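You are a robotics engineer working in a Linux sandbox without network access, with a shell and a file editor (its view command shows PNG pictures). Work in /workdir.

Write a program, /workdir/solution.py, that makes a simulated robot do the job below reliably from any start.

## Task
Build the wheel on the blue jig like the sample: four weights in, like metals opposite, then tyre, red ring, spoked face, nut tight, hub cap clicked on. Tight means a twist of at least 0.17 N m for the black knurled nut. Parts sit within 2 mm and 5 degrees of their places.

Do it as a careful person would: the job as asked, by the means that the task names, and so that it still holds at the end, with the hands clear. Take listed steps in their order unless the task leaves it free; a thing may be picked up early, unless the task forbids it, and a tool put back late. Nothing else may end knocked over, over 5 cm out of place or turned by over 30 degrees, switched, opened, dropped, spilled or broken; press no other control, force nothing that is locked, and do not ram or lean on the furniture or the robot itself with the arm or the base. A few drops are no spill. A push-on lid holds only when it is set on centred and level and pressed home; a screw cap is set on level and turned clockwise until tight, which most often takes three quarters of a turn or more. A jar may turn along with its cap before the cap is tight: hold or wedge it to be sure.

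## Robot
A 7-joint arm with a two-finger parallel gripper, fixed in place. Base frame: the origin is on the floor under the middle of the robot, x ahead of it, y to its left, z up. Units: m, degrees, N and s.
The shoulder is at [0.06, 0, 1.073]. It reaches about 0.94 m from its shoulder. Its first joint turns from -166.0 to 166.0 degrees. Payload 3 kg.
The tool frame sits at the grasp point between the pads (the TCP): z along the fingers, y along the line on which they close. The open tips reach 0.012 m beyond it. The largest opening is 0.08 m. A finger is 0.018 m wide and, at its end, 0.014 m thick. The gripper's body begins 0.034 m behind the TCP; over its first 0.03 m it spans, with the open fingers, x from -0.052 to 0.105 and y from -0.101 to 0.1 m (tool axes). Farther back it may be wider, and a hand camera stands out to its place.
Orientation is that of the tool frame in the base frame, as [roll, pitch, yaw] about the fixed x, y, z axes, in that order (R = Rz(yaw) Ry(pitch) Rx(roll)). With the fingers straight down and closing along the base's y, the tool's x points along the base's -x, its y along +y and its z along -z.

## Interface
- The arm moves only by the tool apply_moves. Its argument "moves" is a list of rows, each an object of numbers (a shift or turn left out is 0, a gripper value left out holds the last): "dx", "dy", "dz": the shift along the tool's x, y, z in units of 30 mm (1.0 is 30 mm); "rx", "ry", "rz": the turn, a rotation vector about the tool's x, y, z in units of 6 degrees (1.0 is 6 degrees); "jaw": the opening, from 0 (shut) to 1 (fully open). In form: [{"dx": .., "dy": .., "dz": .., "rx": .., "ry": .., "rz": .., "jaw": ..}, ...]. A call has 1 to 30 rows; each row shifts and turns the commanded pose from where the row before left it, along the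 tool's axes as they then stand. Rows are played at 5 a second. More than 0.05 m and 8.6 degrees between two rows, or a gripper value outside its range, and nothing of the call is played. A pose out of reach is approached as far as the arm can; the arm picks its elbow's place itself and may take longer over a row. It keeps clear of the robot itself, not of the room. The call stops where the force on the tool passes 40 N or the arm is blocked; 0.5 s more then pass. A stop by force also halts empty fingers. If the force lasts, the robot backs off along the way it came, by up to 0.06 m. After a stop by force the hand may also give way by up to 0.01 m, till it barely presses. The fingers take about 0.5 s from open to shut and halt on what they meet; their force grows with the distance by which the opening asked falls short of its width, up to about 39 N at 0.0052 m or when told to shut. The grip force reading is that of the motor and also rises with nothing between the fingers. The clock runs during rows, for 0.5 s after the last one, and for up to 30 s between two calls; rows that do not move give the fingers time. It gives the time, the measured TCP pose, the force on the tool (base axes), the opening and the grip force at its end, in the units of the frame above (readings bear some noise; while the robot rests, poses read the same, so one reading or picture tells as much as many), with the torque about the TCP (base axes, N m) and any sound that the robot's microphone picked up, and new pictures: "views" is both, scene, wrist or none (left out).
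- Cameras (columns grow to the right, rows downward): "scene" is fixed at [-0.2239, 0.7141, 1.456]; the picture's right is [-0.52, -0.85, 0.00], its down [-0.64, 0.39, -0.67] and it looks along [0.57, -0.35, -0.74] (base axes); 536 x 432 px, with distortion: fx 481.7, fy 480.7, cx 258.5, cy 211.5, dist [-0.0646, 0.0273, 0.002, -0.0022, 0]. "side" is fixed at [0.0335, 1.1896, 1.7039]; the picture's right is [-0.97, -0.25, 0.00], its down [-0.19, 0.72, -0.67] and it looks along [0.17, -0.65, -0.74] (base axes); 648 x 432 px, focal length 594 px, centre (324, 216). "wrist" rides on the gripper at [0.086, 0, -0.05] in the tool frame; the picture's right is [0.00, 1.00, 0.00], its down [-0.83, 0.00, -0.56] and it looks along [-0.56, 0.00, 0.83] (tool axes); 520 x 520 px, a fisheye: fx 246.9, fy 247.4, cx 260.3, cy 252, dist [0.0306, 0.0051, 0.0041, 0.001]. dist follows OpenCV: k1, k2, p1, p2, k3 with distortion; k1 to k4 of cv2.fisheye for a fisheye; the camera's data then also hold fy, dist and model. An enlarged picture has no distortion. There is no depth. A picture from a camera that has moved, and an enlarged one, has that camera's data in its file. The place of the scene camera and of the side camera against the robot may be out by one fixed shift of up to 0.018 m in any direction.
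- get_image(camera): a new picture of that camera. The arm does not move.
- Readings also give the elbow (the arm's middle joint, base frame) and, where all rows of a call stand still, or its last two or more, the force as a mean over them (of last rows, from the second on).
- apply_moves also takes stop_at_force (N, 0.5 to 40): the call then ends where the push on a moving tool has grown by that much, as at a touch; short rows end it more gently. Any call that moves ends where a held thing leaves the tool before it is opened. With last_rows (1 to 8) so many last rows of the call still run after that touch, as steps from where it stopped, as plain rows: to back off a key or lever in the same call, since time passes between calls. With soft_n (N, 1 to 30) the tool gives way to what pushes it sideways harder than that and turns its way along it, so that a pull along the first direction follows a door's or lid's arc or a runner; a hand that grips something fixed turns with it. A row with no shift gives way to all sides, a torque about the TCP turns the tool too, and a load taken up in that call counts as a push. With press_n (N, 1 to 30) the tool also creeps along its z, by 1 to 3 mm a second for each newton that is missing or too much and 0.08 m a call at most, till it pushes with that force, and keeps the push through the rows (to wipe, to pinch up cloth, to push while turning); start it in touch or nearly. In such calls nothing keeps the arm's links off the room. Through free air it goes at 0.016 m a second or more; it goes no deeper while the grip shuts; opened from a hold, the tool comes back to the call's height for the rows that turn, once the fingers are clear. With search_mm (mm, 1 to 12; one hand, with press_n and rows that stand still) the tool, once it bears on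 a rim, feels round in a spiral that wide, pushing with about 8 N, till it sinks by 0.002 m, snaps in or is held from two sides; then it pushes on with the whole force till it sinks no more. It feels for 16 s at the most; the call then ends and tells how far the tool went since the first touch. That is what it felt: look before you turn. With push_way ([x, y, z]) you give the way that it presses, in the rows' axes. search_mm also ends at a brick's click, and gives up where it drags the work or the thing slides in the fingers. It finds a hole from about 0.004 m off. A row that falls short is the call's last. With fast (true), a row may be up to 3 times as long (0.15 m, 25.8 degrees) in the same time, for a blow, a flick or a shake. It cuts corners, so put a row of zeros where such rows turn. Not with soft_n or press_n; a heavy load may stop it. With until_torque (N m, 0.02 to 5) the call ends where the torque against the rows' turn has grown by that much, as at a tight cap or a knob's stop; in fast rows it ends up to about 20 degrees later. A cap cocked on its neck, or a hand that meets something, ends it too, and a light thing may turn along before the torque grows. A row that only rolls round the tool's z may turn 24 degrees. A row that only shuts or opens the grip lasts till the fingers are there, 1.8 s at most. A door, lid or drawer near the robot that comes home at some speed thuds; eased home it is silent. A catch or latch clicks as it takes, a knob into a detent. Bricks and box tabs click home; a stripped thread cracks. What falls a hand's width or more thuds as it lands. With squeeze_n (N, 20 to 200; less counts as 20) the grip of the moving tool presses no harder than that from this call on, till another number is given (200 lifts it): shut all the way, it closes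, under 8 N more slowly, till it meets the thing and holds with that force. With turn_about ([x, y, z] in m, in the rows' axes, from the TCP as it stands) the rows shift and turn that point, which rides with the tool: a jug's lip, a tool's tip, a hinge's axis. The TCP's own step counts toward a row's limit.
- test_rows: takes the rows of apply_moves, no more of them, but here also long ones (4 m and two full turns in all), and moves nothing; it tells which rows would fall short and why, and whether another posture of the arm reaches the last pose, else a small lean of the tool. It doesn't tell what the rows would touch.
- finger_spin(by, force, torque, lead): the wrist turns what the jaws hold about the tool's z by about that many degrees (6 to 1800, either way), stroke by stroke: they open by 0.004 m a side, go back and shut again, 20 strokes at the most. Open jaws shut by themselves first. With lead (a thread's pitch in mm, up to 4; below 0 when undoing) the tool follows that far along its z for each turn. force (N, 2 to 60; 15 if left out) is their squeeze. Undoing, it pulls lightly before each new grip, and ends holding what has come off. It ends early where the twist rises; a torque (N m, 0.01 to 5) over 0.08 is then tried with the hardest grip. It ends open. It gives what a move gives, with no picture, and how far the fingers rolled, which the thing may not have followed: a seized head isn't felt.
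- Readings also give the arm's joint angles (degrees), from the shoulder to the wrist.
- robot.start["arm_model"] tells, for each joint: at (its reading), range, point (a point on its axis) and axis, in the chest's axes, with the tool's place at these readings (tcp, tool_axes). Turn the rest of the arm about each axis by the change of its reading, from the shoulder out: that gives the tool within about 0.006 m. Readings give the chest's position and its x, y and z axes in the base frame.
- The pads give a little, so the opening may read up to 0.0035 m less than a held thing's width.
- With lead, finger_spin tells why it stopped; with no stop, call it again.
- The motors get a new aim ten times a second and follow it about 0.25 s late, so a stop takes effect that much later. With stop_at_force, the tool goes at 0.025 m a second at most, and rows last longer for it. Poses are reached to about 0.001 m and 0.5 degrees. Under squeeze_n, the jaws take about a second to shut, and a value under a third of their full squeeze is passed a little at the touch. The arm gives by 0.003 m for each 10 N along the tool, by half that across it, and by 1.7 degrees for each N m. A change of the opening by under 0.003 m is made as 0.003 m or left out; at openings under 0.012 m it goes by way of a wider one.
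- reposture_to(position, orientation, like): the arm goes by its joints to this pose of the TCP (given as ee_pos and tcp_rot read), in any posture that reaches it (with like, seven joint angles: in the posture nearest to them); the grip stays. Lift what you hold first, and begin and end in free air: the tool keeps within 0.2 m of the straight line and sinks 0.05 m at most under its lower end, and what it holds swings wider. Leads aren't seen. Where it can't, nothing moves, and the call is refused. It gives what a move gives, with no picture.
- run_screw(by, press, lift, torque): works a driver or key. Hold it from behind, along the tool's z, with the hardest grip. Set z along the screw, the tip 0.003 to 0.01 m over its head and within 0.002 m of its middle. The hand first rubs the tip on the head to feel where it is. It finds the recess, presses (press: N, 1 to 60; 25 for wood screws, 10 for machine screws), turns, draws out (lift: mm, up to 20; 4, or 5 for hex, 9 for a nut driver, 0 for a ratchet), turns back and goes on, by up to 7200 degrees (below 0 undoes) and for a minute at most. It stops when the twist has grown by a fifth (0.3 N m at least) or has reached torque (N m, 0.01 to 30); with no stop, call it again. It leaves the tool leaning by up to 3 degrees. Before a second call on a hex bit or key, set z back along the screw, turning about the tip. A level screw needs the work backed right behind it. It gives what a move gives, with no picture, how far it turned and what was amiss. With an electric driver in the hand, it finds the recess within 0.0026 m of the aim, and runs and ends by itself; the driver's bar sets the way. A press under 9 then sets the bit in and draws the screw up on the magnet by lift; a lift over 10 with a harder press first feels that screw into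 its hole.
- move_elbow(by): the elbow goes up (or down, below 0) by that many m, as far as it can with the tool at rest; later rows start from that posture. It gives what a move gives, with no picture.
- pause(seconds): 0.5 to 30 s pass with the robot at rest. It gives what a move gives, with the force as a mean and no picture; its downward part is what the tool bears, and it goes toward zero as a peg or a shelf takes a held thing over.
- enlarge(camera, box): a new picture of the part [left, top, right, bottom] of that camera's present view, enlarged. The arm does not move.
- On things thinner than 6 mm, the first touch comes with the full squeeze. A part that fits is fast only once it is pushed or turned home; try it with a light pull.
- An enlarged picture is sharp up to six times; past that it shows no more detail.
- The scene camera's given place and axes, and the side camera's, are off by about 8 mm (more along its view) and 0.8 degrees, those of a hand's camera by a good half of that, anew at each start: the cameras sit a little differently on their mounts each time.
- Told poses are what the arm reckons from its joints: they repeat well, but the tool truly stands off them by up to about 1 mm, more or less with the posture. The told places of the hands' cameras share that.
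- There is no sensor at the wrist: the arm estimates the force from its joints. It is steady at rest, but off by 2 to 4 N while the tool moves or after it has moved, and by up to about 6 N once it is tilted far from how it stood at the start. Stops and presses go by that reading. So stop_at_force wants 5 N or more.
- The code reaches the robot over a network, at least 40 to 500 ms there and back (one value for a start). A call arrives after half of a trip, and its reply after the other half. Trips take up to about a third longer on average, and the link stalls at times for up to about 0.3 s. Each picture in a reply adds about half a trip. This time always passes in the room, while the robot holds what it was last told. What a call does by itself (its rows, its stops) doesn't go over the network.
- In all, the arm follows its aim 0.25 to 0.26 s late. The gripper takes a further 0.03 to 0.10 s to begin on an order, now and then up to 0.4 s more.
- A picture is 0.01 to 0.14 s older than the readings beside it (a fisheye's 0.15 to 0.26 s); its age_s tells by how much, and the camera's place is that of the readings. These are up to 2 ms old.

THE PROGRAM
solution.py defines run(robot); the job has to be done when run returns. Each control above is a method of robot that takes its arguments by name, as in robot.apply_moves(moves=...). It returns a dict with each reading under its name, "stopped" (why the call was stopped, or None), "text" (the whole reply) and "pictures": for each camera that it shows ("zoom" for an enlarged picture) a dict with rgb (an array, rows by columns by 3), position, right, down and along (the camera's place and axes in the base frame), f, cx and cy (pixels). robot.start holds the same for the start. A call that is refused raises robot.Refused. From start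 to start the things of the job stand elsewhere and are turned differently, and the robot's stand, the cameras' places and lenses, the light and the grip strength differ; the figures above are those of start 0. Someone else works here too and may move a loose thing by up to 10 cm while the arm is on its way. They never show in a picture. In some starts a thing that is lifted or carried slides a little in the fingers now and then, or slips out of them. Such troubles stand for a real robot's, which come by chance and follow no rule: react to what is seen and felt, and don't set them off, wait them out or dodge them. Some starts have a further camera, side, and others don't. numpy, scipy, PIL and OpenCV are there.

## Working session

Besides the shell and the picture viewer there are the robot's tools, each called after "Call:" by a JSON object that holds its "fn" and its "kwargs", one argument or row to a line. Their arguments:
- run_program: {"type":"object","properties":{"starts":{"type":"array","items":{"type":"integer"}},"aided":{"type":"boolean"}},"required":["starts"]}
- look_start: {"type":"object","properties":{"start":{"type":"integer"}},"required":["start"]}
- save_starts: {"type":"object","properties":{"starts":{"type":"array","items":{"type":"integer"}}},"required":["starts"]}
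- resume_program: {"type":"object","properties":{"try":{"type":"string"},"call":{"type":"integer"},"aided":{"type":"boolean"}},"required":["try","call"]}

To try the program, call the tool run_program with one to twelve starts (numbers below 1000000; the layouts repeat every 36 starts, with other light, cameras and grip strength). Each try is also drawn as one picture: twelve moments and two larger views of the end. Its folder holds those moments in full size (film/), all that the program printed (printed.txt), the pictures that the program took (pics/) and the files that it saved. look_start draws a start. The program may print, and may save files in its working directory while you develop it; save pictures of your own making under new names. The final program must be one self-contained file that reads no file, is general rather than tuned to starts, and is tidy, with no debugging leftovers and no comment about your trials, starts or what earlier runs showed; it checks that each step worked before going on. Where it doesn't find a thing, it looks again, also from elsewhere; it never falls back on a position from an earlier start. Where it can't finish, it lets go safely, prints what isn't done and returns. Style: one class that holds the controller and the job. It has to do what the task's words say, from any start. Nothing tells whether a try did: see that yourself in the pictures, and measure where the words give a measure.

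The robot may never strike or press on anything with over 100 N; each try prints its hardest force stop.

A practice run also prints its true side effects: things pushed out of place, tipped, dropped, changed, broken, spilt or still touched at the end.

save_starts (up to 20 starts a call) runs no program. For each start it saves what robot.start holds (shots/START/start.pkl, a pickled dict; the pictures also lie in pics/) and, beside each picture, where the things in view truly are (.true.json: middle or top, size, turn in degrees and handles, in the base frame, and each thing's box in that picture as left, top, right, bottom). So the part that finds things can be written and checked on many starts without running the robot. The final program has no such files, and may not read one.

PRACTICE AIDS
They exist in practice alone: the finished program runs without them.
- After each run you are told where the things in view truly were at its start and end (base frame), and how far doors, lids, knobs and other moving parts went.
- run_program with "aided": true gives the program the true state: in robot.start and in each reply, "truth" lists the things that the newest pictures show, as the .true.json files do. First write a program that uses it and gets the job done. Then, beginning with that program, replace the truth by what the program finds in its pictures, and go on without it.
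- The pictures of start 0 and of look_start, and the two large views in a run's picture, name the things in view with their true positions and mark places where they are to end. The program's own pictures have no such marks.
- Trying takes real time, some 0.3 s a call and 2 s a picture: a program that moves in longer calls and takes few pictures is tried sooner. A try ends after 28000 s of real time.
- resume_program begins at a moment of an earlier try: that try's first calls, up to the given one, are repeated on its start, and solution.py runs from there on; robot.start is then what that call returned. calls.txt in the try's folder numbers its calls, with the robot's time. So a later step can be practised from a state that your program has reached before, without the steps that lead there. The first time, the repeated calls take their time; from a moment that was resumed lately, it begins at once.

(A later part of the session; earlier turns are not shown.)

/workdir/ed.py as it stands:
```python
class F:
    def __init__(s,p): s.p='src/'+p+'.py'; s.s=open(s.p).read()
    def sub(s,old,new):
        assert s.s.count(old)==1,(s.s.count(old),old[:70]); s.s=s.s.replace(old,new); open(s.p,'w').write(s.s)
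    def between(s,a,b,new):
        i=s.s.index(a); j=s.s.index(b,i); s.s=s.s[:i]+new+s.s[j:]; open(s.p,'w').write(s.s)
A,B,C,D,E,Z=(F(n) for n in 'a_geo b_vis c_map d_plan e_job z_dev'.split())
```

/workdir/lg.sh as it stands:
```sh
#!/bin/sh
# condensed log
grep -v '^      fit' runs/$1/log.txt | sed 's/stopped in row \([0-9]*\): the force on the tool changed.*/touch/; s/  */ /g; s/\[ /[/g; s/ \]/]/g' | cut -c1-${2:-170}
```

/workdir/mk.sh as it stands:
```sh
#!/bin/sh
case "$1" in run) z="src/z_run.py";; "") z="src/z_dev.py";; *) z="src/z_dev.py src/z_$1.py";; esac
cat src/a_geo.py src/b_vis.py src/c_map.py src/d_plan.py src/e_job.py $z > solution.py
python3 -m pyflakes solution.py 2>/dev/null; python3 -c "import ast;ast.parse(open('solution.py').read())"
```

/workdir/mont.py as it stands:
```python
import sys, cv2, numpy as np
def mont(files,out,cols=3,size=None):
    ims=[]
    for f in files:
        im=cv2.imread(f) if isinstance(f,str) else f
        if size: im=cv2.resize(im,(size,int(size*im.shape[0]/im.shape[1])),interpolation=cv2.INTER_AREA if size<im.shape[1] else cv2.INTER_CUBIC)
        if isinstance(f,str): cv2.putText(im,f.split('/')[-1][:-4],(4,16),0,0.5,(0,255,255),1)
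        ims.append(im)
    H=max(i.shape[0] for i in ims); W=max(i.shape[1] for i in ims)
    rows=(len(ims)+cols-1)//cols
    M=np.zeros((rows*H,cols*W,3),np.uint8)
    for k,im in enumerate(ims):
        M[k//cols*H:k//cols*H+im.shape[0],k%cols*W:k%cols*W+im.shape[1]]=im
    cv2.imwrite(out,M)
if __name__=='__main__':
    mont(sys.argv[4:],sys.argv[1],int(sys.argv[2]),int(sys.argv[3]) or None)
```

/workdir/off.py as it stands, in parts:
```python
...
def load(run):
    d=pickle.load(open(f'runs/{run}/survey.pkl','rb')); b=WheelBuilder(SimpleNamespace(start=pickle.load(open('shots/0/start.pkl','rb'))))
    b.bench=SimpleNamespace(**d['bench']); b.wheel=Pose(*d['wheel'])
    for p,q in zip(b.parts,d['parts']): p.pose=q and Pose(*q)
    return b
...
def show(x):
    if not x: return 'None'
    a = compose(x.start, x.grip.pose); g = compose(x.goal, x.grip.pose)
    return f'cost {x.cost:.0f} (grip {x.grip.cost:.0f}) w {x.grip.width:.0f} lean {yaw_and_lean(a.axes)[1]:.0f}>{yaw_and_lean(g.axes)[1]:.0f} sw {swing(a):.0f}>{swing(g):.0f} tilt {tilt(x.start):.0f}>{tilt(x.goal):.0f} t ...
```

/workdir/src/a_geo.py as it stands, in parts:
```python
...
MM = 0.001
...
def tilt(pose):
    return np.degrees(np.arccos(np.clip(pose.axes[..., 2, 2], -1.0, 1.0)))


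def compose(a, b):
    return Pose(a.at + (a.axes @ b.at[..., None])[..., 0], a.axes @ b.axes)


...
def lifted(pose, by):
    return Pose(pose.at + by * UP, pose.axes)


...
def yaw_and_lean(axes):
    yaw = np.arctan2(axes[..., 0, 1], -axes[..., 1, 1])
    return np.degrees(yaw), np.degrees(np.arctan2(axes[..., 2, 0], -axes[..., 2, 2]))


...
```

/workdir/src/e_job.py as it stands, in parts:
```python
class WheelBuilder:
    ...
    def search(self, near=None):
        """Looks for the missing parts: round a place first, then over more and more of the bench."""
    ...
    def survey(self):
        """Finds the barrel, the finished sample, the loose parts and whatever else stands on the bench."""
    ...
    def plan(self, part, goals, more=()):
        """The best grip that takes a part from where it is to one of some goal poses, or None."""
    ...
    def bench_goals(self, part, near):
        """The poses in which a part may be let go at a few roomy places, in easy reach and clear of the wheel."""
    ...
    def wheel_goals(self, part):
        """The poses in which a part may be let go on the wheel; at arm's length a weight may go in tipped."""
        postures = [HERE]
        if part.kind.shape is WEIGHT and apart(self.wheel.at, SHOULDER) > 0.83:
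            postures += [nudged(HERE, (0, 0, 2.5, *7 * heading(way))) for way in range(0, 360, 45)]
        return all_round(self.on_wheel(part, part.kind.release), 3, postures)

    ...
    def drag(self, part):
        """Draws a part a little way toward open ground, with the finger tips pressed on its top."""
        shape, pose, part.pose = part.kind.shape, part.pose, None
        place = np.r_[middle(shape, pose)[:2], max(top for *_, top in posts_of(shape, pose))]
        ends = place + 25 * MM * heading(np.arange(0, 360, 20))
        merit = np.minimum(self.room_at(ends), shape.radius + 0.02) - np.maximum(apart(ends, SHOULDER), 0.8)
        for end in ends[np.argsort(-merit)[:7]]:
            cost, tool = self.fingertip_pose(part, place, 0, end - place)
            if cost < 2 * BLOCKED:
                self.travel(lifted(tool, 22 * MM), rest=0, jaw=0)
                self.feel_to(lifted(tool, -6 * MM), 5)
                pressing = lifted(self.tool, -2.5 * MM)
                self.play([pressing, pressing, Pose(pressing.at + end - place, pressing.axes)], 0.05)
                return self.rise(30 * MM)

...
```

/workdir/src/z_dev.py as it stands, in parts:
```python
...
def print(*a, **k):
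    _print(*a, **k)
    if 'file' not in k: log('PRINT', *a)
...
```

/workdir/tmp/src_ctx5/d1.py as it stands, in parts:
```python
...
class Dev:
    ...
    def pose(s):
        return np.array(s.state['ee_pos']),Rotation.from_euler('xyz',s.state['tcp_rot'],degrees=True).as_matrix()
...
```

Call:
{"fn": "resume_program", "kwargs": {
  "try": "068_start211",
  "call": 100,
  "aided": true
}}

```text
start 211: the program ran to its end; ended at 344 s after 88 calls; force stops 0; side effects: none; picture: runs/071_start211/film.png
truly, at the start (base frame, m): brass wheel weight middle [0.077, 0.701, 0.763], turned 14.0 degrees; brass wheel weight middle [0.26, 0.581, 0.763], turned 165.0 degrees; steel wheel weight middle [0.204, 0.651, 0.763], turned -7.0 degrees; steel wheel weight middle [0.168, 0.671, 0.763], turned -42.0 degrees; knobbly crawler tyre middle [0.282, 0.663, 0.768], turned -8.0 degrees; red bead ring middle [0.067, 0.643, 0.754], turned 91.0 degrees; spoked wheel face middle [0.137, 0.76, 0.754], turned -11.0 degrees; black knurled nut middle [0.396, 0.805, 0.757], turned 133.0 degrees; yellow hub cap middle [0.307, 0.561, 0.755], turned -118.0 degrees
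truly, at the end (base frame, m): brass wheel weight middle [0.077, 0.701, 0.763], turned 14.0 degrees; brass wheel weight middle [0.26, 0.581, 0.763], turned 165.0 degrees; knobbly crawler tyre middle [0.282, 0.663, 0.768], turned -8.0 degrees; red bead ring middle [0.067, 0.643, 0.754], turned 91.0 degrees; spoked wheel face middle [0.137, 0.76, 0.754], turned -11.0 degrees; black knurled nut middle [-0.013, 0.729, 0.757], turned -49.0 degrees; yellow hub cap middle [0.307, 0.561, 0.755], turned -118.0 degrees; fresh cell middle [0.041, 0.85, 0.759], turned 0.0 degrees; fresh cell middle [0.06, 0.85, 0.759], turned 0.0 degrees; cell tray middle [0.07, 0.85, 0.759], turned 0.0 degrees; fresh cell middle [0.079, 0.85, 0.759], turned 0.0 degrees; fresh cell middle [0.098, 0.85, 0.759], turned 0.0 degrees; wooden weight block middle [0.257, 0.758, 0.756], turned 0.0 degrees; green header card middle [-0.062, 1.016, 0.75], turned 0.0 degrees; card flap middle [-0.067, 1.019, 0.768], turned to -0.0 degrees (shut -15.0, open 120.0); nylon body post middle [-0.118, 1.014, 0.752], turned -3.0 degrees
truly, parts that move: parts scale tare button slides from 0 (shut) to 2 (open) mm: -0 at the start, -0 to -0 on the way, -0 at the end; card flap turns from -15 (shut) to 120 (open) degrees: -0 at the start, -0 to -0 on the way, -0 at the end
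Trying again: no grip took the nut where it was
Trying again: no grip took the nut where it was
Trying again: the hand met something beside the nut
```

```bash
cd /workdir && sh lg.sh 071_start211 200 | head -34
```

```text
 plan nut -> None
 plan nut -> None
185s c6 > move_away nut
 plan nut -> None
 move_away -> False
 c7 {} at [405.9 821.9 840.2] F [0.7, -1.7, 0.4] T [-0.07, -0.12, -0.03] w 0.08 0.1 [179.8, -39.6, 60.3] 
 c8 {} at [405. 822. 800.5] F [1.2, -0.6, 0.3] T [-0.11, 0.09, 0.14] w 0.0 24.1 [-179.8, -40.3, 59.7] 
 c9 {} at [409.1 822. 778.6] F [2.3, 0.5, -0.2] T [-0.07, 0.1, 0.08] w 0.0 24.3 touch
 c10 {} at [396.8 800.9 776.8] F [2.3, 3.4, 2.2] T [-0.35, 0.15, 0.15] w 0.0 24.0 [-179.8, -39.8, 60.0] 
 c11 {} at [397. 799.9 806.4] F [0.5, -0.1, -0.7] T [0.07, -0.16, 0.07] w 0.0 23.8 [-179.6, -40.3, 59.8] 
PRINT Trying again: no grip took the nut where it was
202s c15 > search 
 sight nut 14 -> [403.4 820.3 752.5] t0 0.524
 sight nut 14 -> [403.3 820. 750.] t0 0.4535
FOUND nut [7.3 101.4 -70.5] t0.0 f5 TRUE [6.1 102.1 -8.9] t0 err [1.2 -0.8 -0.2]
 plan nut -> None
 plan nut -> None
224s c28 > move_away nut
 plan nut -> None
 move_away -> False
 c29 {} at [383.5 774.9 835.6] F [0.8, -0.2, -1.3] T [-0.01, 0.06, -0.04] w 0.08 0.0 [-179.9, -30.1, 67.1] 
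 c30 {} at [402.1 819. 837.1] F [1.8, -0.4, -0.5] T [-0.03, 0.06, 0.14] w 0.08 0.1 [-179.8, -39.7, 59.9] 
 c31 {} at [403.9 819.5 800.6] F [1.5, 0.2, 0.0] T [-0.07, 0.01, 0.04] w 0.0 27.5 [179.7, -40.4, 60.2] 
 c32 {} at [403. 819.9 778.3] F [1.4, 0.2, 2.5] T [-0.19, 0.12, 0.06] w 0.0 27.3 touch
 c33 {} at [391.5 798.8 779.5] F [3.1, 4.2, 3.8] T [-0.63, 0.21, 0.29] w 0.0 27.0 [179.5, -39.4, 60.4] 
 c34 {} at [391.1 797.9 805.9] F [1.2, -0.1, -1.1] T [-0.04, -0.03, 0.04] w 0.0 27.2 [180.0, -40.0, 59.8] 
PRINT Trying again: no grip took the nut where it was
248s c38 > search 
 sight nut 14 -> [395.6 809.1 750.] t0 0.5073
 sight nut 14 -> [395.8 808.6 750.] t0 0.4556
FOUND nut [-0.1 89.8 -70.5] t0.0 f11 TRUE [-0.9 91.1 -8.9] t0 err [0.8 -1.4 -0.2]
 plan nut -> cost 45 w 24 held 5.1 lean 32>32 roll 7 sw 355>301 tilt 7>0
 plan nut -> None
266s c50 > move_away nut
```

```bash
cd /workdir && sh lg.sh 071_start211 200 | sed -n '35,60p'; python3 - <<'EOF'
from ed import *
E.sub('lifted(self.tool, -2.5 * MM)','lifted(self.tool, -3.5 * MM)')
EOF
cat > t60.py <<'EOF'
exec(open('off.py').read())
import re
from multiprocessing import Pool
runs={}
for d in sorted(glob.glob('runs/0[56]*_start*/survey.pkl')):
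    runs[int(re.search(r'start(\d+)',d).group(1))%36]=d.split('/')[1]
def job(k):
    b=load(runs[k]); row=[]
    for p in b.parts:
        pl=b.plan(p,b.wheel_goals(p)); tag=''
        if not pl: pl=b.plan(p,b.bench_goals(p,p.pose.at)); tag='*'
        if not pl: row.append(p.key+' NONE')
        elif pl.cost>14 or pl.grip.held<4.4: row.append(f'{p.key}{tag} c{pl.cost:.0f} h{pl.grip.held:.1f} l{yaw_and_lean(pl.grip.pose.axes)[1]:.0f} t{tilt(pl.start):.0f}')
        if not pl or tag: pass
        p.pose=compose(b.wheel,p.seat) if p.key in('brass','steel') else None
    return f'{k} '+' | '.join(row) if row else None
for o in Pool(2).map(job,sorted(runs)):
    if o: print(o)
EOF
time python3 t60.py
```

```text
 plan nut -> cost 45 w 24 held 5.1 lean 32>32 roll 7 sw 355>297 tilt 7>0
 sight nut 8 -> [395.7 808.8 750.] t0 0.4545
 c55 {} at [392.6 809.9 780.4] F [1.6, -0.4, -1.6] T [-0.01, 0.0, 0.0] w 0.0338 0.1 touch
 c56 {'stop_at_force': 10} at [393.3 810.5 779.2] F [1.0, -0.1, 1.3] T [-0.02, 0.09, 0.06] w 0.0338 0.1 touch
PRINT Trying again: the hand met something beside the nut
 changed [12.5 42.5 48.] 0.09
295s c63 > search 
 sight nut 14 -> [396. 808.9 752.6] t0 0.4935
 sight nut 14 -> [395.9 808.8 750.] t0 0.4723
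FOUND nut [-0.1 89.9 -70.5] t0.0 f21 TRUE [-0.9 91.1 -8.9] t0 err [0.8 -1.2 -0.2]
 plan nut -> cost 62 w 24 held 2.9 lean -30>-30 roll 0 sw 176>265 tilt 0>0
 plan nut -> None
313s c75 > move_away nut
 plan nut -> cost 62 w 24 held 2.9 lean -30>-30 roll 0 sw 176>279 tilt 0>0
 sight nut 8 -> [395.7 808.8 750.] t0 0.5204
332s c81 > put_down 
 c85 {} at [-11.2 729.3 770.3] F [1.4, -0.7, 3.1] T [0.08, -0.17, 0.12] w 0.0236 35.9 touch
 move_away -> True
5 ring c3 h3.4 l17 t0 | face c3 h3.9 l17 t0
6 steel* c62 h17.7 l90 t90
14 ring c3 h3.4 l17 t0 | face c3 h3.9 l17 t0
26 brass c25 h7.3 l36 t0 | steel c14 h9.1 l-30 t0 | ring c5 h3.5 l24 t0 | face c5 h4.0 l24 t0
27 brass c24 h6.0 l28 t0 | steel c19 h8.1 l-35 t0 | ring c6 h3.5 l24 t0 | face c5 h4.0 l24 t0
31 nut c48 h5.1 l32 t7
33 nut c24 h5.7 l36 t7
real	0m44.454s
user	1m18.015s
sys	0m1.072s
```

```bash
cd /workdir && cat > t61.py <<'EOF'
exec(open('off.py').read())
for run in ['052_start1075','057_start175','068_start211','068_start213','057_start177','067_start204','056_start168']:
    b=load(run); p=b.parts[8 if run[-3:] in('204','168') else 7]
    pl=b.plan(p,b.bench_goals(p,p.pose.at)); print(run,show(pl),pl and round(pl.grip.held,1))
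EOF
python3 t61.py
```

```text
052_start1075 cost 35 (grip 10) w 24 lean -30>-30 sw 160>279 tilt 0>0 to [-21.6 733.8] 4.8
057_start175 cost 35 (grip 10) w 24 lean -30>-30 sw 163>279 tilt 0>0 to [-20.5 736.7] 4.8
068_start211 cost 35 (grip 10) w 24 lean -30>-30 sw 161>279 tilt 0>0 to [-11.6 729.8] 4.8
068_start213 cost 24 (grip 10) w 24 lean 36>36 sw 355>304 tilt 7>0 to [104.  655.6] 5.7
057_start177 cost 25 (grip 10) w 24 lean 36>36 sw 352>295 tilt 7>0 to [156.4 570.8] 5.7
067_start204 cost 6 (grip 6) w 20 lean 28>28 sw 374>299 tilt 0>0 to [576.1 541.8] 4.8
056_start168 cost 6 (grip 6) w 20 lean 28>28 sw 378>299 tilt 0>0 to [579.6 542. ] 4.8
```

```bash
cd /workdir && ls -d runs/0[56]*_start{150,186,1086,1050,1014} 2>/dev/null; sh lg.sh 064_start186 150 | sed -n '13,40p' | grep -v "^ c[0-9]"; sh mk.sh; awk 'length>120 {print FILENAME": "FNR": "length}' src/[a-e]_*.py
```

```text
runs/064_start186
 sight brass 14 -> [43.1 730.5 750.] t0 0.8235
 sight brass 14 -> [43. 730.6 750.] t0 0.8773
 sight steel 14 -> [259.6 486.9 750.] t0 0.7783
 sight steel 14 -> [259.1 487.6 750.] t0 0.7523
 sight steel 14 -> [227.7 666.4 756.] t90 0.6075
 sight steel 14 -> [227.9 666.7 756.] t90 0.6871
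wheel [395. 669. 765.9] 0.748 0
 plan tyre -> cost 8 w 25 held 9.4 lean 17>17 roll 0 sw 301>301 tilt 0>0
 plan tyre -> cost 8 w 25 held 9.4 lean 17>17 roll 0 sw 301>301 tilt 0>0
115s c78 > fit_part brass
 plan brass -> cost 1 w 12 held 10.1 lean 0>0 roll 0 sw 297>298 tilt 0>0
 sight brass 8 -> [201.3 482.1 750.] t0 0.81
FOUND brass [-0.1 0.3 -0.1] t0.4 f37 TRUE [16.2 1.1 28.] t0 err [-0.1 -0.7 -0.1]
137s c98 > fit_part brass
 plan brass -> cost 1 w 12 held 10.1 lean 0>0 roll 0 sw 300>295 tilt 0>0
 sight brass 8 -> [43.7 731. 750.] t0 0.8315
FOUND brass [0.4 -0.2 -0.] t1.0 f44 TRUE [-16.2 1. 27.8] t0 err [0.4 -1.3 0.1]
162s c119 > fit_part steel
 plan steel -> cost 1 w 12 held 10.1 lean 0>0 roll 0 sw 313>206 tilt 0>0
 sight steel 8 -> [259.5 487.5 750.] t0 0.7581
 is_in False [-0.1 0.3 5.] 0.4
 is_in True [0.6 2.2 -8.7] 0.3
FOUND steel [0.6 -0.4 -0.1] t0.3 f52 TRUE [-0.3 16.4 28.] t0 err [0.5 -0.8 -0.]
192s c141 > fit_part steel
192s c141 > move_away steel
 plan steel -> cost 62 w 12 held 17.7 lean 0>0 roll 0 sw 378>302 tilt 90>90
```

Call:
{"fn": "run_program", "kwargs": {
  "starts": [247,221,222,223,224,225,226,227,228,229,230,231],
  "aided": true
}}

```text
start 247: the program ran to its end; ended at 555 s after 372 calls; force stops 0; side effects: none; picture: runs/072_start247/film.png
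truly, at the start (base frame, m): brass wheel weight middle [0.077, 0.701, 0.763], turned 14.0 degrees; brass wheel weight middle [0.26, 0.581, 0.763], turned 165.0 degrees; steel wheel weight middle [0.204, 0.651, 0.763], turned -7.0 degrees; steel wheel weight middle [0.168, 0.671, 0.763], turned -42.0 degrees; knobbly crawler tyre middle [0.282, 0.663, 0.768], turned -8.0 degrees; red bead ring middle [0.067, 0.643, 0.754], turned 91.0 degrees; spoked wheel face middle [0.137, 0.76, 0.754], turned -11.0 degrees; black knurled nut middle [0.396, 0.805, 0.757], turned 133.0 degrees; yellow hub cap middle [0.307, 0.561, 0.755], turned -118.0 degrees; brake knob middle [-0.224, 0.866, 0.909], turned to -0.0 degrees (shut -120.0, open 120.0)
truly, at the end (base frame, m): brass wheel weight middle [0.379, 0.721, 0.794], turned -15.0 degrees; brass wheel weight middle [0.411, 0.72, 0.794], turned 159.0 degrees; steel wheel weight middle [0.395, 0.736, 0.794], turned 58.0 degrees; steel wheel weight middle [0.395, 0.705, 0.794], turned -152.0 degrees; knobbly crawler tyre middle [0.395, 0.721, 0.794], turned -15.0 degrees; red bead ring middle [0.394, 0.72, 0.812], turned 26.0 degrees; spoked wheel face middle [0.395, 0.72, 0.816], turned -79.0 degrees; black knurled nut middle [0.395, 0.72, 0.827], turned 145.0 degrees; yellow hub cap middle [0.395, 0.72, 0.836], turned -144.0 degrees; grey rim barrel middle [0.395, 0.72, 0.799], turned 0.0 degrees; wooden weight block middle [0.257, 0.758, 0.756], turned 0.0 degrees; sample sign middle [0.56, 0.675, 0.763], turned 0.0 degrees; finished sample wheel middle [0.56, 0.77, 0.788], turned 0.0 degrees; steel parts dish middle [0.28, 0.885, 0.771], turned 0.0 degrees; parts scale tare button middle [0.555, 0.884, 0.769], slid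 to -0.0 (shut 0.0, open 0.002); parts scale middle [0.5, 0.97, 0.759], turned 0.0 degrees
truly, parts that move: brake knob turns from -120 (shut) to 120 (open) degrees: -0 at the start, -0 to -0 on the way, -0 at the end; steering rate knob turns from -120 (shut) to 120 (open) degrees: -0 at the start, -0 to -0 on the way, -0 at the end; throttle rate knob turns from -120 (shut) to 120 (open) degrees: -0 at the start, -0 to -0 on the way, -0 at the end; parts scale tare button slides from 0 (shut) to 2 (open) mm: -0 at the start, -0 to -0 on the way, -0 at the end
Trying again: the hand met something beside the nut
Trying again: the nut slipped out of the fingers
Trying again: the spoked face slipped out of the fingers
The wheel is built.

start 221: the program ran to its end; ended at 610 s after 350 calls; force stops 0; side effects: none; picture: runs/072_start221/film.png
truly, at the start (base frame, m): brass wheel weight middle [0.133, 0.659, 0.763], turned -107.0 degrees; brass wheel weight middle [0.147, 0.6, 0.763], turned 162.0 degrees; steel wheel weight middle [0.305, 0.602, 0.763], turned -27.0 degrees; steel wheel weight middle [0.206, 0.605, 0.763], turned 177.0 degrees; knobbly crawler tyre middle [0.26, 0.688, 0.768], turned -3.0 degrees; red bead ring middle [0.039, 0.628, 0.754], turned -93.0 degrees; spoked wheel face middle [0.129, 0.713, 0.754], turned -179.0 degrees; black knurled nut middle [0.147, 0.784, 0.757], turned -44.0 degrees; yellow hub cap middle [0.44, 0.686, 0.755], turned 101.0 degrees
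truly, at the end (base frame, m): brass wheel weight middle [0.412, 0.77, 0.794], turned -97.0 degrees; brass wheel weight middle [0.379, 0.77, 0.794], turned 158.0 degrees; steel wheel weight middle [0.395, 0.786, 0.794], turned 49.0 degrees; steel wheel weight middle [0.396, 0.754, 0.794], turned -121.0 degrees; knobbly crawler tyre middle [0.396, 0.771, 0.794], turned -5.0 degrees; red bead ring middle [0.396, 0.771, 0.812], turned -86.0 degrees; spoked wheel face middle [0.396, 0.771, 0.816], turned -168.0 degrees; black knurled nut middle [0.395, 0.77, 0.827], turned -113.0 degrees; yellow hub cap middle [0.395, 0.77, 0.836], turned 64.0 degrees; grey rim barrel middle [0.395, 0.77, 0.799], turned 0.0 degrees; wooden weight block middle [0.257, 0.808, 0.756], turned 0.0 degrees; sample sign middle [0.56, 0.725, 0.763], turned 0.0 degrees; finished sample wheel middle [0.56, 0.82, 0.788], turned 0.0 degrees; steel parts dish middle [0.28, 0.935, 0.771], turned 0.0 degrees; parts scale tare button middle [0.555, 0.934, 0.769], slid to -0.0 (shut 0.0, open 0.002); parts scale middle [0.5, 1.02, 0.759], turned 0.0 degrees
truly, parts that move: brake knob turns from -120 (shut) to 120 (open) degrees: -0 at the start, -0 to -0 on the way, -0 at the end; steering rate knob turns from -120 (shut) to 120 (open) degrees: -0 at the start, -0 to -0 on the way, -0 at the end; throttle rate knob turns from -120 (shut) to 120 (open) degrees: -0 at the start, -0 to -0 on the way, -0 at the end; parts scale tare button slides from 0 (shut) to 2 (open) mm: -0 at the start, -0 to -0 on the way, -0 at the end
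Trying again: the tyre is no longer where it was
The wheel is built.

start 222: the program ran to its end; ended at 612 s after 350 calls; force stops 0; side effects: none; picture: runs/072_start222/film.png
truly, at the start (base frame, m): brass wheel weight middle [0.043, 0.732, 0.763], turned 5.0 degrees; brass wheel weight middle [0.201, 0.483, 0.763], turned -30.0 degrees; steel wheel weight middle [0.227, 0.681, 0.756], turned -176.0 degrees; steel wheel weight middle [0.259, 0.489, 0.763], turned 69.0 degrees; knobbly crawler tyre middle [0.274, 0.568, 0.768], turned 2.0 degrees; red bead ring middle [0.083, 0.65, 0.754], turned -140.0 degrees; spoked wheel face middle [0.173, 0.558, 0.754], turned -16.0 degrees; black knurled nut middle [0.168, 0.803, 0.757], turned 101.0 degrees; yellow hub cap middle [0.511, 0.552, 0.755], turned -109.0 degrees
truly, at the end (base frame, m): brass wheel weight middle [0.411, 0.67, 0.794], turned -13.0 degrees; brass wheel weight middle [0.379, 0.671, 0.794], turned -50.0 degrees; steel wheel weight middle [0.395, 0.655, 0.794], turned -138.0 degrees; steel wheel weight middle [0.395, 0.686, 0.794], turned -38.0 degrees; knobbly crawler tyre middle [0.396, 0.67, 0.794], turned -5.0 degrees; red bead ring middle [0.396, 0.67, 0.812], turned -169.0 degrees; spoked wheel face middle [0.395, 0.67, 0.816], turned -34.0 degrees; black knurled nut middle [0.395, 0.67, 0.827], turned -14.0 degrees; yellow hub cap middle [0.395, 0.67, 0.836], turned -99.0 degrees; grey rim barrel middle [0.395, 0.67, 0.799], turned 0.0 degrees; wooden weight block middle [0.25, 0.722, 0.756], turned -3.0 degrees; sample sign middle [0.56, 0.625, 0.763], turned 0.0 degrees; finished sample wheel middle [0.56, 0.72, 0.788], turned 0.0 degrees;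 steel parts dish middle [0.28, 0.835, 0.771], turned 0.0 degrees; parts scale tare button middle [0.555, 0.834, 0.769], slid to -0.0 (shut 0.0, open 0.002); parts scale middle [0.5, 0.92, 0.759], turned 0.0 degrees
truly, parts that move: brake knob turns from -120 (shut) to 120 (open) degrees: -0 at the start, -0 to -0 on the way, -0 at the end; parts scale tare button slides from 0 (shut) to 2 (open) mm: -0 at the start, -0 to -0 on the way, -0 at the end
The wheel is built.

start 223: the program ran to its end; ended at 589 s after 317 calls; force stops 0; side effects: none; picture: runs/072_start223/film.png
truly, at the start (base frame, m): brass wheel weight middle [0.262, 0.622, 0.763], turned -35.0 degrees; brass wheel weight middle [0.309, 0.514, 0.763], turned -66.0 degrees; steel wheel weight middle [0.153, 0.599, 0.763], turned -16.0 degrees; steel wheel weight middle [0.284, 0.711, 0.763], turned 2.0 degrees; knobbly crawler tyre middle [0.387, 0.562, 0.768], turned -7.0 degrees; red bead ring middle [0.232, 0.528, 0.754], turned 97.0 degrees; spoked wheel face middle [0.219, 0.688, 0.754], turned -47.0 degrees; black knurled nut middle [0.346, 0.659, 0.757], turned 2.0 degrees; yellow hub cap middle [0.408, 0.66, 0.755], turned 84.0 degrees
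truly, at the end (base frame, m): brass wheel weight middle [0.512, 0.67, 0.794], turned -43.0 degrees; brass wheel weight middle [0.48, 0.67, 0.794], turned -69.0 degrees; steel wheel weight middle [0.496, 0.654, 0.794], turned -127.0 degrees; steel wheel weight middle [0.496, 0.686, 0.794], turned -100.0 degrees; knobbly crawler tyre middle [0.496, 0.67, 0.794], turned -13.0 degrees; red bead ring middle [0.496, 0.67, 0.812], turned 115.0 degrees; spoked wheel face middle [0.496, 0.67, 0.816], turned -81.0 degrees; black knurled nut middle [0.495, 0.67, 0.827], turned -168.0 degrees; yellow hub cap middle [0.495, 0.67, 0.836], turned 44.0 degrees; grey rim barrel middle [0.495, 0.67, 0.799], turned 0.0 degrees; wooden weight block middle [0.357, 0.708, 0.756], turned 0.0 degrees; sample sign middle [0.66, 0.625, 0.763], turned 0.0 degrees; finished sample wheel middle [0.66, 0.72, 0.788], turned 0.0 degrees; steel parts dish middle [0.38, 0.835, 0.771], turned 0.0 degrees; parts scale tare button middle [0.655, 0.834, 0.769], slid to -0.0 (shut 0.0, open 0.002); parts scale middle [0.6, 0.92, 0.759], turned 0.0 degrees
truly, parts that move: brake knob turns from -120 (shut) to 120 (open) degrees: -0 at the start, -0 to -0 on the way, -0 at the end; throttle rate knob turns from -120 (shut) to 120 (open) degrees: -0 at the start, -0 to -0 on the way, -0 at the end; steering rate knob turns from -120 (shut) to 120 (open) degrees: -0 at the start, -0 to -0 on the way, -0 at the end; parts scale tare button slides from 0 (shut) to 2 (open) mm: -0 at the start, -0 to -0 on the way, -0 at the end
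The wheel is built.

start 224: the program ran to its end; ended at 475 s after 316 calls; force stops 0; side effects: none; picture: runs/072_start224/film.png
truly, at the start (base frame, m): brass wheel weight middle [0.21, 0.672, 0.763], turned -139.0 degrees; brass wheel weight middle [0.134, 0.513, 0.763], turned -141.0 degrees; steel wheel weight middle [0.187, 0.64, 0.763], turned 153.0 degrees; steel wheel weight middle [0.308, 0.708, 0.767], turned 0.0 degrees; knobbly crawler tyre middle [0.236, 0.543, 0.768], turned 10.0 degrees; red bead ring middle [0.064, 0.587, 0.754], turned -149.0 degrees; spoked wheel face middle [0.135, 0.705, 0.754], turned -25.0 degrees; black knurled nut middle [0.416, 0.745, 0.757], turned 15.0 degrees; yellow hub cap middle [0.427, 0.559, 0.755], turned -132.0 degrees; steering trim knob middle [-0.262, 0.839, 0.929], turned to -0.0 degrees (shut -120.0, open 120.0); fresh cell middle [0.041, 0.8, 0.759], turned 0.0 degrees; fresh cell middle [0.06, 0.8, 0.759], turned 0.0 degrees; fresh cell middle [0.079, 0.8, 0.759], turned 0.0 degrees; cell tray middle [0.07, 0.8, 0.759], turned 0.0 degrees
truly, at the end (base frame, m): brass wheel weight middle [0.412, 0.67, 0.794], turned -161.0 degrees; brass wheel weight middle [0.379, 0.67, 0.794], turned -165.0 degrees; steel wheel weight middle [0.395, 0.654, 0.794], turned 43.0 degrees; steel wheel weight middle [0.396, 0.686, 0.794], turned -51.0 degrees; knobbly crawler tyre middle [0.396, 0.67, 0.794], turned 4.0 degrees; red bead ring middle [0.396, 0.67, 0.812], turned -179.0 degrees; spoked wheel face middle [0.396, 0.67, 0.816], turned -45.0 degrees; black knurled nut middle [0.395, 0.67, 0.827], turned -119.0 degrees; yellow hub cap middle [0.395, 0.67, 0.836], turned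 -95.0 degrees; grey rim barrel middle [0.395, 0.67, 0.799], turned 0.0 degrees; wooden weight block middle [0.257, 0.708, 0.756], turned 0.0 degrees; sample sign middle [0.56, 0.625, 0.763], turned 0.0 degrees; finished sample wheel middle [0.56, 0.72, 0.788], turned 0.0 degrees; steel parts dish middle [0.28, 0.835, 0.771], turned 0.0 degrees; parts scale tare button middle [0.555, 0.834, 0.769], slid to -0.0 (shut 0.0, open 0.002); parts scale middle [0.5, 0.92, 0.759], turned 0.0 degrees
truly, parts that move: steering trim knob turns from -120 (shut) to 120 (open) degrees: -0 at the start, -0 to -0 on the way, -0 at the end; top amber parts case right latch turns from 0 (shut) to 90 (open) degrees: -0 at the start, -0 to -0 on the way, -0 at the end; parts scale tare button slides from 0 (shut) to 2 (open) mm: -0 at the start, -0 to -0 on the way, -0 at the end
The wheel is built.

start 225: the program ran to its end; ended at 504 s after 345 calls; force stops 0; side effects: none; picture: runs/072_start225/film.png
truly, at the start (base frame, m): brass wheel weight middle [0.288, 0.684, 0.763], turned 67.0 degrees; brass wheel weight middle [0.14, 0.593, 0.763], turned -170.0 degrees; steel wheel weight middle [0.199, 0.542, 0.763], turned 127.0 degrees; steel wheel weight middle [0.264, 0.655, 0.763], turned 100.0 degrees; knobbly crawler tyre middle [0.281, 0.568, 0.768], turned -2.0 degrees; red bead ring middle [0.014, 0.59, 0.754], turned -39.0 degrees; spoked wheel face middle [0.135, 0.669, 0.754], turned 22.0 degrees; black knurled nut middle [0.485, 0.616, 0.757], turned 148.0 degrees; yellow hub cap middle [0.368, 0.502, 0.755], turned 4.0 degrees
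truly, at the end (base frame, m): brass wheel weight middle [0.411, 0.67, 0.794], turned 22.0 degrees; brass wheel weight middle [0.379, 0.67, 0.794], turned 173.0 degrees; steel wheel weight middle [0.395, 0.654, 0.794], turned 24.0 degrees; steel wheel weight middle [0.396, 0.686, 0.794], turned -6.0 degrees; knobbly crawler tyre middle [0.396, 0.67, 0.794], turned -10.0 degrees; red bead ring middle [0.396, 0.67, 0.812], turned -76.0 degrees; spoked wheel face middle [0.396, 0.67, 0.816], turned -5.0 degrees; black knurled nut middle [0.395, 0.67, 0.827], turned 92.0 degrees; yellow hub cap middle [0.395, 0.67, 0.836], turned 10.0 degrees; grey rim barrel middle [0.395, 0.67, 0.799], turned 0.0 degrees; wooden weight block middle [0.257, 0.708, 0.756], turned 0.0 degrees; sample sign middle [0.56, 0.625, 0.763], turned 0.0 degrees; finished sample wheel middle [0.56, 0.72, 0.788], turned 0.0 degrees; steel parts dish middle [0.28, 0.835, 0.771], turned 0.0 degrees; parts scale tare button middle [0.555, 0.834, 0.769], slid to -0.0 (shut 0.0, open 0.002); parts scale middle [0.5, 0.92, 0.759], turned 0.0 degrees
truly, parts that move: top amber parts case right latch turns from 0 (shut) to 90 (open) degrees: -0 at the start, -0 to -0 on the way, -0 at the end; parts scale tare button slides from 0 (shut) to 2 (open) mm: -0 at the start, -0 to -0 on the way, -0 at the end
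The wheel is built.

start 226: the program ran to its end; ended at 600 s after 323 calls; force stops 0; side effects: none; picture: runs/072_start226/film.png
truly, at the start (base frame, m): brass wheel weight middle [0.276, 0.592, 0.763], turned 124.0 degrees; brass wheel weight middle [0.374, 0.592, 0.763], turned 101.0 degrees; steel wheel weight middle [0.203, 0.511, 0.763], turned 126.0 degrees; steel wheel weight middle [0.264, 0.445, 0.763], turned -81.0 degrees; knobbly crawler tyre middle [0.375, 0.511, 0.768], turned 2.0 degrees; red bead ring middle [0.268, 0.523, 0.754], turned 65.0 degrees; spoked wheel face middle [0.144, 0.508, 0.754], turned -114.0 degrees; black knurled nut middle [0.197, 0.595, 0.757], turned -16.0 degrees; yellow hub cap middle [0.564, 0.486, 0.755], turned -53.0 degrees; wooden weight block middle [0.357, 0.658, 0.756], turned 0.0 degrees; fresh cell middle [0.198, 0.75, 0.759], turned 0.0 degrees; fresh cell middle [0.179, 0.75, 0.759], turned 0.0 degrees; fresh cell middle [0.16, 0.75, 0.759], turned 0.0 degrees; cell tray middle [0.17, 0.75, 0.759], turned 0.0 degrees; grey rim barrel middle [0.495, 0.62, 0.799], turned 0.0 degrees; fresh cell middle [0.141, 0.75, 0.759], turned 0.0 degrees
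truly, at the end (base frame, m): brass wheel weight middle [0.479, 0.621, 0.794], turned 108.0 degrees; brass wheel weight middle [0.511, 0.621, 0.794], turned 70.0 degrees; steel wheel weight middle [0.494, 0.604, 0.794], turned 23.0 degrees; steel wheel weight middle [0.495, 0.637, 0.794], turned 179.0 degrees; knobbly crawler tyre middle [0.494, 0.621, 0.794], turned 0.0 degrees; red bead ring middle [0.494, 0.621, 0.812], turned 51.0 degrees; spoked wheel face middle [0.494, 0.621, 0.816], turned -137.0 degrees; black knurled nut middle [0.495, 0.62, 0.827], turned -96.0 degrees; yellow hub cap middle [0.495, 0.62, 0.836], turned -44.0 degrees; grey rim barrel middle [0.495, 0.62, 0.799], turned 0.0 degrees; wooden weight block middle [0.357, 0.658, 0.756], turned 0.0 degrees; sample sign middle [0.66, 0.575, 0.763], turned 0.0 degrees; finished sample wheel middle [0.66, 0.67, 0.788], turned 0.0 degrees; steel parts dish middle [0.38, 0.785, 0.771], turned 0.0 degrees; parts scale tare button middle [0.655, 0.784, 0.769], slid to -0.0 (shut 0.0, open 0.002); fresh cell middle [0.198, 0.75, 0.759], turned 0.0 degrees
truly, parts that move: brake knob turns from -120 (shut) to 120 (open) degrees: -0 at the start, -0 to -0 on the way, -0 at the end; top amber parts case right latch turns from 0 (shut) to 90 (open) degrees: -0 at the start, -0 to -0 on the way, -0 at the end; middle amber parts case right latch turns from 0 (shut) to 90 (open) degrees: -0 at the start, -0 to -0 on the way, -0 at the end; parts scale tare button slides from 0 (shut) to 2 (open) mm: -0 at the start, -0 to -0 on the way, -0 at the end
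Trying again: the fingers didn't close on the nut
The wheel is built.

start 227: the program ran to its end; ended at 556 s after 334 calls; force stops 0; side effects: none; picture: runs/072_start227/film.png
truly, at the start (base frame, m): brass wheel weight middle [0.101, 0.727, 0.763], turned -67.0 degrees; brass wheel weight middle [0.217, 0.572, 0.763], turned 22.0 degrees; steel wheel weight middle [0.229, 0.71, 0.763], turned -7.0 degrees; steel wheel weight middle [0.283, 0.707, 0.763], turned -133.0 degrees; knobbly crawler tyre middle [0.295, 0.618, 0.768], turned 4.0 degrees; red bead ring middle [0.152, 0.556, 0.754], turned -27.0 degrees; spoked wheel face middle [0.18, 0.681, 0.754], turned 1.0 degrees; black knurled nut middle [0.091, 0.647, 0.757], turned 152.0 degrees; yellow hub cap middle [0.543, 0.632, 0.755], turned 54.0 degrees; wooden weight block middle [0.257, 0.758, 0.756], turned 0.0 degrees; fresh cell middle [0.06, 0.85, 0.759], turned 0.0 degrees; fresh cell middle [0.079, 0.85, 0.759], turned 0.0 degrees; fresh cell middle [0.041, 0.85, 0.759], turned 0.0 degrees; fresh cell middle [0.098, 0.85, 0.759], turned 0.0 degrees; cell tray middle [0.07, 0.85, 0.759], turned 0.0 degrees
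truly, at the end (base frame, m): brass wheel weight middle [0.38, 0.72, 0.794], turned -97.0 degrees; brass wheel weight middle [0.411, 0.72, 0.794], turned 6.0 degrees; steel wheel weight middle [0.396, 0.704, 0.794], turned -112.0 degrees; steel wheel weight middle [0.395, 0.736, 0.794], turned -66.0 degrees; knobbly crawler tyre middle [0.396, 0.72, 0.794], turned -7.0 degrees; red bead ring middle [0.396, 0.72, 0.812], turned -105.0 degrees; spoked wheel face middle [0.395, 0.72, 0.816], turned 6.0 degrees; black knurled nut middle [0.395, 0.72, 0.827], turned 51.0 degrees; yellow hub cap middle [0.395, 0.72, 0.836], turned 49.0 degrees; grey rim barrel middle [0.395, 0.72, 0.799], turned 0.0 degrees; wooden weight block middle [0.257, 0.758, 0.756], turned 0.0 degrees; sample sign middle [0.56, 0.675, 0.763], turned 0.0 degrees; finished sample wheel middle [0.56, 0.77, 0.788], turned 0.0 degrees; steel parts dish middle [0.28, 0.885, 0.771], turned 0.0 degrees; parts scale tare button middle [0.555, 0.884, 0.769], slid to -0.0 (shut 0.0, open 0.002); parts scale middle [0.5, 0.97, 0.759], turned 0.0 degrees
truly, parts that move: brake knob turns from -120 (shut) to 120 (open) degrees: -0 at the start, -0 to -0 on the way, -0 at the end; throttle rate knob turns from -120 (shut) to 120 (open) degrees: -0 at the start, -0 to -0 on the way, -0 at the end; steering rate knob turns from -120 (shut) to 120 (open) degrees: -0 at the start, -0 to -0 on the way, -0 at the end; parts scale tare button slides from 0 (shut) to 2 (open) mm: -0 at the start, -0 to -0 on the way, -0 at the end
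Trying again: the hub cap is no longer where it was
The wheel is built.

start 228: the program ran to its end; ended at 499 s after 353 calls; force stops 0; side effects: none; picture: runs/072_start228/film.png
truly, at the start (base frame, m): brass wheel weight middle [0.262, 0.41, 0.763], turned 54.0 degrees; brass wheel weight middle [0.135, 0.408, 0.763], turned -114.0 degrees; steel wheel weight middle [0.274, 0.608, 0.767], turned 0.0 degrees; steel wheel weight middle [0.208, 0.639, 0.763], turned -12.0 degrees; knobbly crawler tyre middle [0.285, 0.509, 0.768], turned 16.0 degrees; red bead ring middle [0.12, 0.599, 0.754], turned -59.0 degrees; spoked wheel face middle [0.068, 0.468, 0.754], turned 18.0 degrees; black knurled nut middle [0.492, 0.465, 0.757], turned -114.0 degrees; yellow hub cap middle [0.483, 0.595, 0.755], turned 5.0 degrees; grey rim barrel middle [0.395, 0.57, 0.799], turned 0.0 degrees; sample sign middle [0.56, 0.525, 0.763], turned 0.0 degrees
truly, at the end (base frame, m): brass wheel weight middle [0.41, 0.57, 0.794], turned 71.0 degrees; brass wheel weight middle [0.379, 0.571, 0.794], turned -134.0 degrees; steel wheel weight middle [0.395, 0.586, 0.794], turned -131.0 degrees; steel wheel weight middle [0.394, 0.554, 0.794], turned -20.0 degrees; knobbly crawler tyre middle [0.395, 0.571, 0.794], turned 9.0 degrees; red bead ring middle [0.395, 0.57, 0.812], turned -88.0 degrees; spoked wheel face middle [0.394, 0.57, 0.816], turned -14.0 degrees; black knurled nut middle [0.395, 0.57, 0.827], turned -164.0 degrees; yellow hub cap middle [0.395, 0.57, 0.836], turned 134.0 degrees; grey rim barrel middle [0.395, 0.57, 0.799], turned 0.0 degrees; wooden weight block middle [0.257, 0.608, 0.756], turned 0.0 degrees; sample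 sign middle [0.56, 0.525, 0.763], turned 0.0 degrees; finished sample wheel middle [0.56, 0.62, 0.788], turned 0.0 degrees; steel parts dish middle [0.28, 0.735, 0.771], turned 0.0 degrees; parts scale tare button middle [0.555, 0.734, 0.769], slid to -0.0 (shut 0.0, open 0.002); parts scale middle [0.5, 0.82, 0.759], turned 0.0 degrees
truly, parts that move: top amber parts case right latch turns from 0 (shut) to 90 (open) degrees: -0 at the start, -0 to -0 on the way, -0 at the end; middle amber parts case right latch turns from 0 (shut) to 90 (open) degrees: -0 at the start, -0 to -0 on the way, -0 at the end; parts scale tare button slides from 0 (shut) to 2 (open) mm: -0 at the start, -0 to -0 on the way, -0 at the end
Trying again: the brass weight slipped out of the fingers
Trying again: the spoked face slipped out of the fingers
The wheel is built.

start 229: the program ran to its end; ended at 460 s after 317 calls; force stops 0; side effects: none; picture: runs/072_start229/film.png
truly, at the start (base frame, m): brass wheel weight middle [0.107, 0.75, 0.763], turned 153.0 degrees; brass wheel weight middle [0.015, 0.625, 0.763], turned 6.0 degrees; steel wheel weight middle [0.056, 0.649, 0.763], turned 100.0 degrees; steel wheel weight middle [-0.004, 0.662, 0.763], turned -63.0 degrees; knobbly crawler tyre middle [0.163, 0.626, 0.768], turned 59.0 degrees; red bead ring middle [0.029, 0.789, 0.754], turned 179.0 degrees; spoked wheel face middle [0.149, 0.785, 0.754], turned -40.0 degrees; black knurled nut middle [0.106, 0.543, 0.757], turned -135.0 degrees; yellow hub cap middle [0.396, 0.563, 0.755], turned -32.0 degrees
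truly, at the end (base frame, m): brass wheel weight middle [0.305, 0.572, 0.794], turned 79.0 degrees; brass wheel weight middle [0.282, 0.595, 0.794], turned -58.0 degrees; steel wheel weight middle [0.305, 0.595, 0.794], turned 116.0 degrees; steel wheel weight middle [0.282, 0.573, 0.794], turned -60.0 degrees; knobbly crawler tyre middle [0.294, 0.584, 0.794], turned 43.0 degrees; red bead ring middle [0.293, 0.584, 0.812], turned 153.0 degrees; spoked wheel face middle [0.293, 0.584, 0.816], turned -117.0 degrees; black knurled nut middle [0.293, 0.584, 0.827], turned 133.0 degrees; yellow hub cap middle [0.293, 0.584, 0.836], turned -7.0 degrees; grey rim barrel middle [0.293, 0.584, 0.799], turned -45.0 degrees; sample sign middle [0.378, 0.435, 0.763], turned -45.0 degrees; finished sample wheel middle [0.445, 0.502, 0.788], turned -45.0 degrees; wooden weight block middle [0.223, 0.708, 0.756], turned -45.0 degrees; parts scale tare button middle [0.522, 0.586, 0.769], slid to -0.0 (shut 0.0, open 0.002); steel parts dish middle [0.328, 0.781, 0.771], turned -45.0 degrees; parts scale middle [0.544, 0.686, 0.759], turned -45.0 degrees
truly, parts that move: parts scale tare button slides from 0 (shut) to 2 (open) mm: -0 at the start, -0 to -0 on the way, -0 at the end; brake knob turns from -120 (shut) to 120 (open) degrees: -0 at the start, -0 to -0 on the way, -0 at the end; bath start key slides from 0 (shut) to 2 (open) mm: -0 at the start, -0 to -0 on the way, -0 at the end; bath timer dial turns from -60 (shut) to 60 (open) degrees: -0 at the start, -0 to -0 on the way, -0 at the end
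Trying again: the hand met something beside the spoked face
The wheel is built.

start 230: the program ran to its end; ended at 637 s after 375 calls; force stops 0; side effects: none; picture: runs/072_start230/film.png
truly, at the start (base frame, m): brass wheel weight middle [0.171, 0.74, 0.763], turned 86.0 degrees; brass wheel weight middle [0.241, 0.749, 0.763], turned 42.0 degrees; steel wheel weight middle [0.404, 0.56, 0.763], turned 63.0 degrees; steel wheel weight middle [0.36, 0.56, 0.763], turned 119.0 degrees; knobbly crawler tyre middle [0.367, 0.635, 0.768], turned 0.0 degrees; red bead ring middle [0.257, 0.632, 0.754], turned -13.0 degrees; spoked wheel face middle [0.155, 0.656, 0.754], turned 102.0 degrees; black knurled nut middle [0.204, 0.59, 0.757], turned -142.0 degrees; yellow hub cap middle [0.35, 0.712, 0.755], turned -58.0 degrees
truly, at the end (base frame, m): brass wheel weight middle [0.479, 0.72, 0.794], turned 72.0 degrees; brass wheel weight middle [0.512, 0.721, 0.794], turned 40.0 degrees; steel wheel weight middle [0.495, 0.736, 0.794], turned -25.0 degrees; steel wheel weight middle [0.495, 0.704, 0.794], turned 81.0 degrees; knobbly crawler tyre middle [0.496, 0.72, 0.794], turned 7.0 degrees; red bead ring middle [0.496, 0.721, 0.812], turned 12.0 degrees; spoked wheel face middle [0.496, 0.72, 0.816], turned 112.0 degrees; black knurled nut middle [0.495, 0.72, 0.827], turned 176.0 degrees; yellow hub cap middle [0.495, 0.72, 0.836], turned -30.0 degrees; grey rim barrel middle [0.495, 0.72, 0.799], turned 1.0 degrees; wooden weight block middle [0.357, 0.759, 0.756], turned 0.0 degrees; sample sign middle [0.66, 0.675, 0.763], turned 0.0 degrees; finished sample wheel middle [0.66, 0.77, 0.788], turned 0.0 degrees; steel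 parts dish middle [0.38, 0.885, 0.771], turned 0.0 degrees; parts scale tare button middle [0.655, 0.884, 0.769], slid to -0.0 (shut 0.0, open 0.002); parts scale middle [0.6, 0.97, 0.759], turned 0.0 degrees
truly, parts that move: brake knob turns from -120 (shut) to 120 (open) degrees: -0 at the start, -0 to -0 on the way, -0 at the end; throttle rate knob turns from -120 (shut) to 120 (open) degrees: -0 at the start, -0 to -0 on the way, -0 at the end; steering rate knob turns from -120 (shut) to 120 (open) degrees: -0 at the start, -0 to -0 on the way, -0 at the end; parts scale tare button slides from 0 (shut) to 2 (open) mm: -0 at the start, -0 to -0 on the way, -0 at the end
The wheel is built.

start 231: the program ran to its end; ended at 448 s after 317 calls; force stops 0; side effects: none; picture: runs/072_start231/film.png
truly, at the start (base frame, m): brass wheel weight middle [0.146, 0.585, 0.763], turned 89.0 degrees; brass wheel weight middle [0.138, 0.677, 0.763], turned -11.0 degrees; steel wheel weight middle [0.266, 0.507, 0.763], turned 3.0 degrees; steel wheel weight middle [0.309, 0.503, 0.763], turned 68.0 degrees; knobbly crawler tyre middle [0.303, 0.608, 0.768], turned 179.0 degrees; red bead ring middle [0.096, 0.532, 0.754], turned -96.0 degrees; spoked wheel face middle [0.213, 0.658, 0.754], turned 0.0 degrees; black knurled nut middle [0.22, 0.53, 0.757], turned 21.0 degrees; yellow hub cap middle [0.528, 0.587, 0.755], turned 25.0 degrees
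truly, at the end (base frame, m): brass wheel weight middle [0.462, 0.67, 0.794], turned 74.0 degrees; brass wheel weight middle [0.429, 0.67, 0.794], turned -41.0 degrees; steel wheel weight middle [0.446, 0.654, 0.794], turned -92.0 degrees; steel wheel weight middle [0.445, 0.686, 0.794], turned -25.0 degrees; knobbly crawler tyre middle [0.445, 0.67, 0.794], turned 170.0 degrees; red bead ring middle [0.446, 0.67, 0.812], turned -125.0 degrees; spoked wheel face middle [0.446, 0.67, 0.816], turned -17.0 degrees; black knurled nut middle [0.445, 0.67, 0.827], turned -43.0 degrees; yellow hub cap middle [0.445, 0.67, 0.836], turned 36.0 degrees; grey rim barrel middle [0.445, 0.67, 0.799], turned 0.0 degrees; wooden weight block middle [0.307, 0.708, 0.756], turned 0.0 degrees; sample sign middle [0.61, 0.625, 0.763], turned 0.0 degrees; finished sample wheel middle [0.61, 0.72, 0.788], turned 0.0 degrees; steel parts dish middle [0.33, 0.835, 0.771], turned 0.0 degrees; parts scale tare button middle [0.605, 0.834, 0.769], slid to -0.0 (shut 0.0, open 0.002); parts scale middle [0.55, 0.92, 0.759], turned 0.0 degrees
truly, parts that move: brake knob turns from -120 (shut) to 120 (open) degrees: -0 at the start, -0 to -0 on the way, -0 at the end; throttle rate knob turns from -120 (shut) to 120 (open) degrees: -0 at the start, -0 to -0 on the way, -0 at the end; parts scale tare button slides from 0 (shut) to 2 (open) mm: -0 at the start, -0 to -0 on the way, -0 at the end
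The wheel is built.
```

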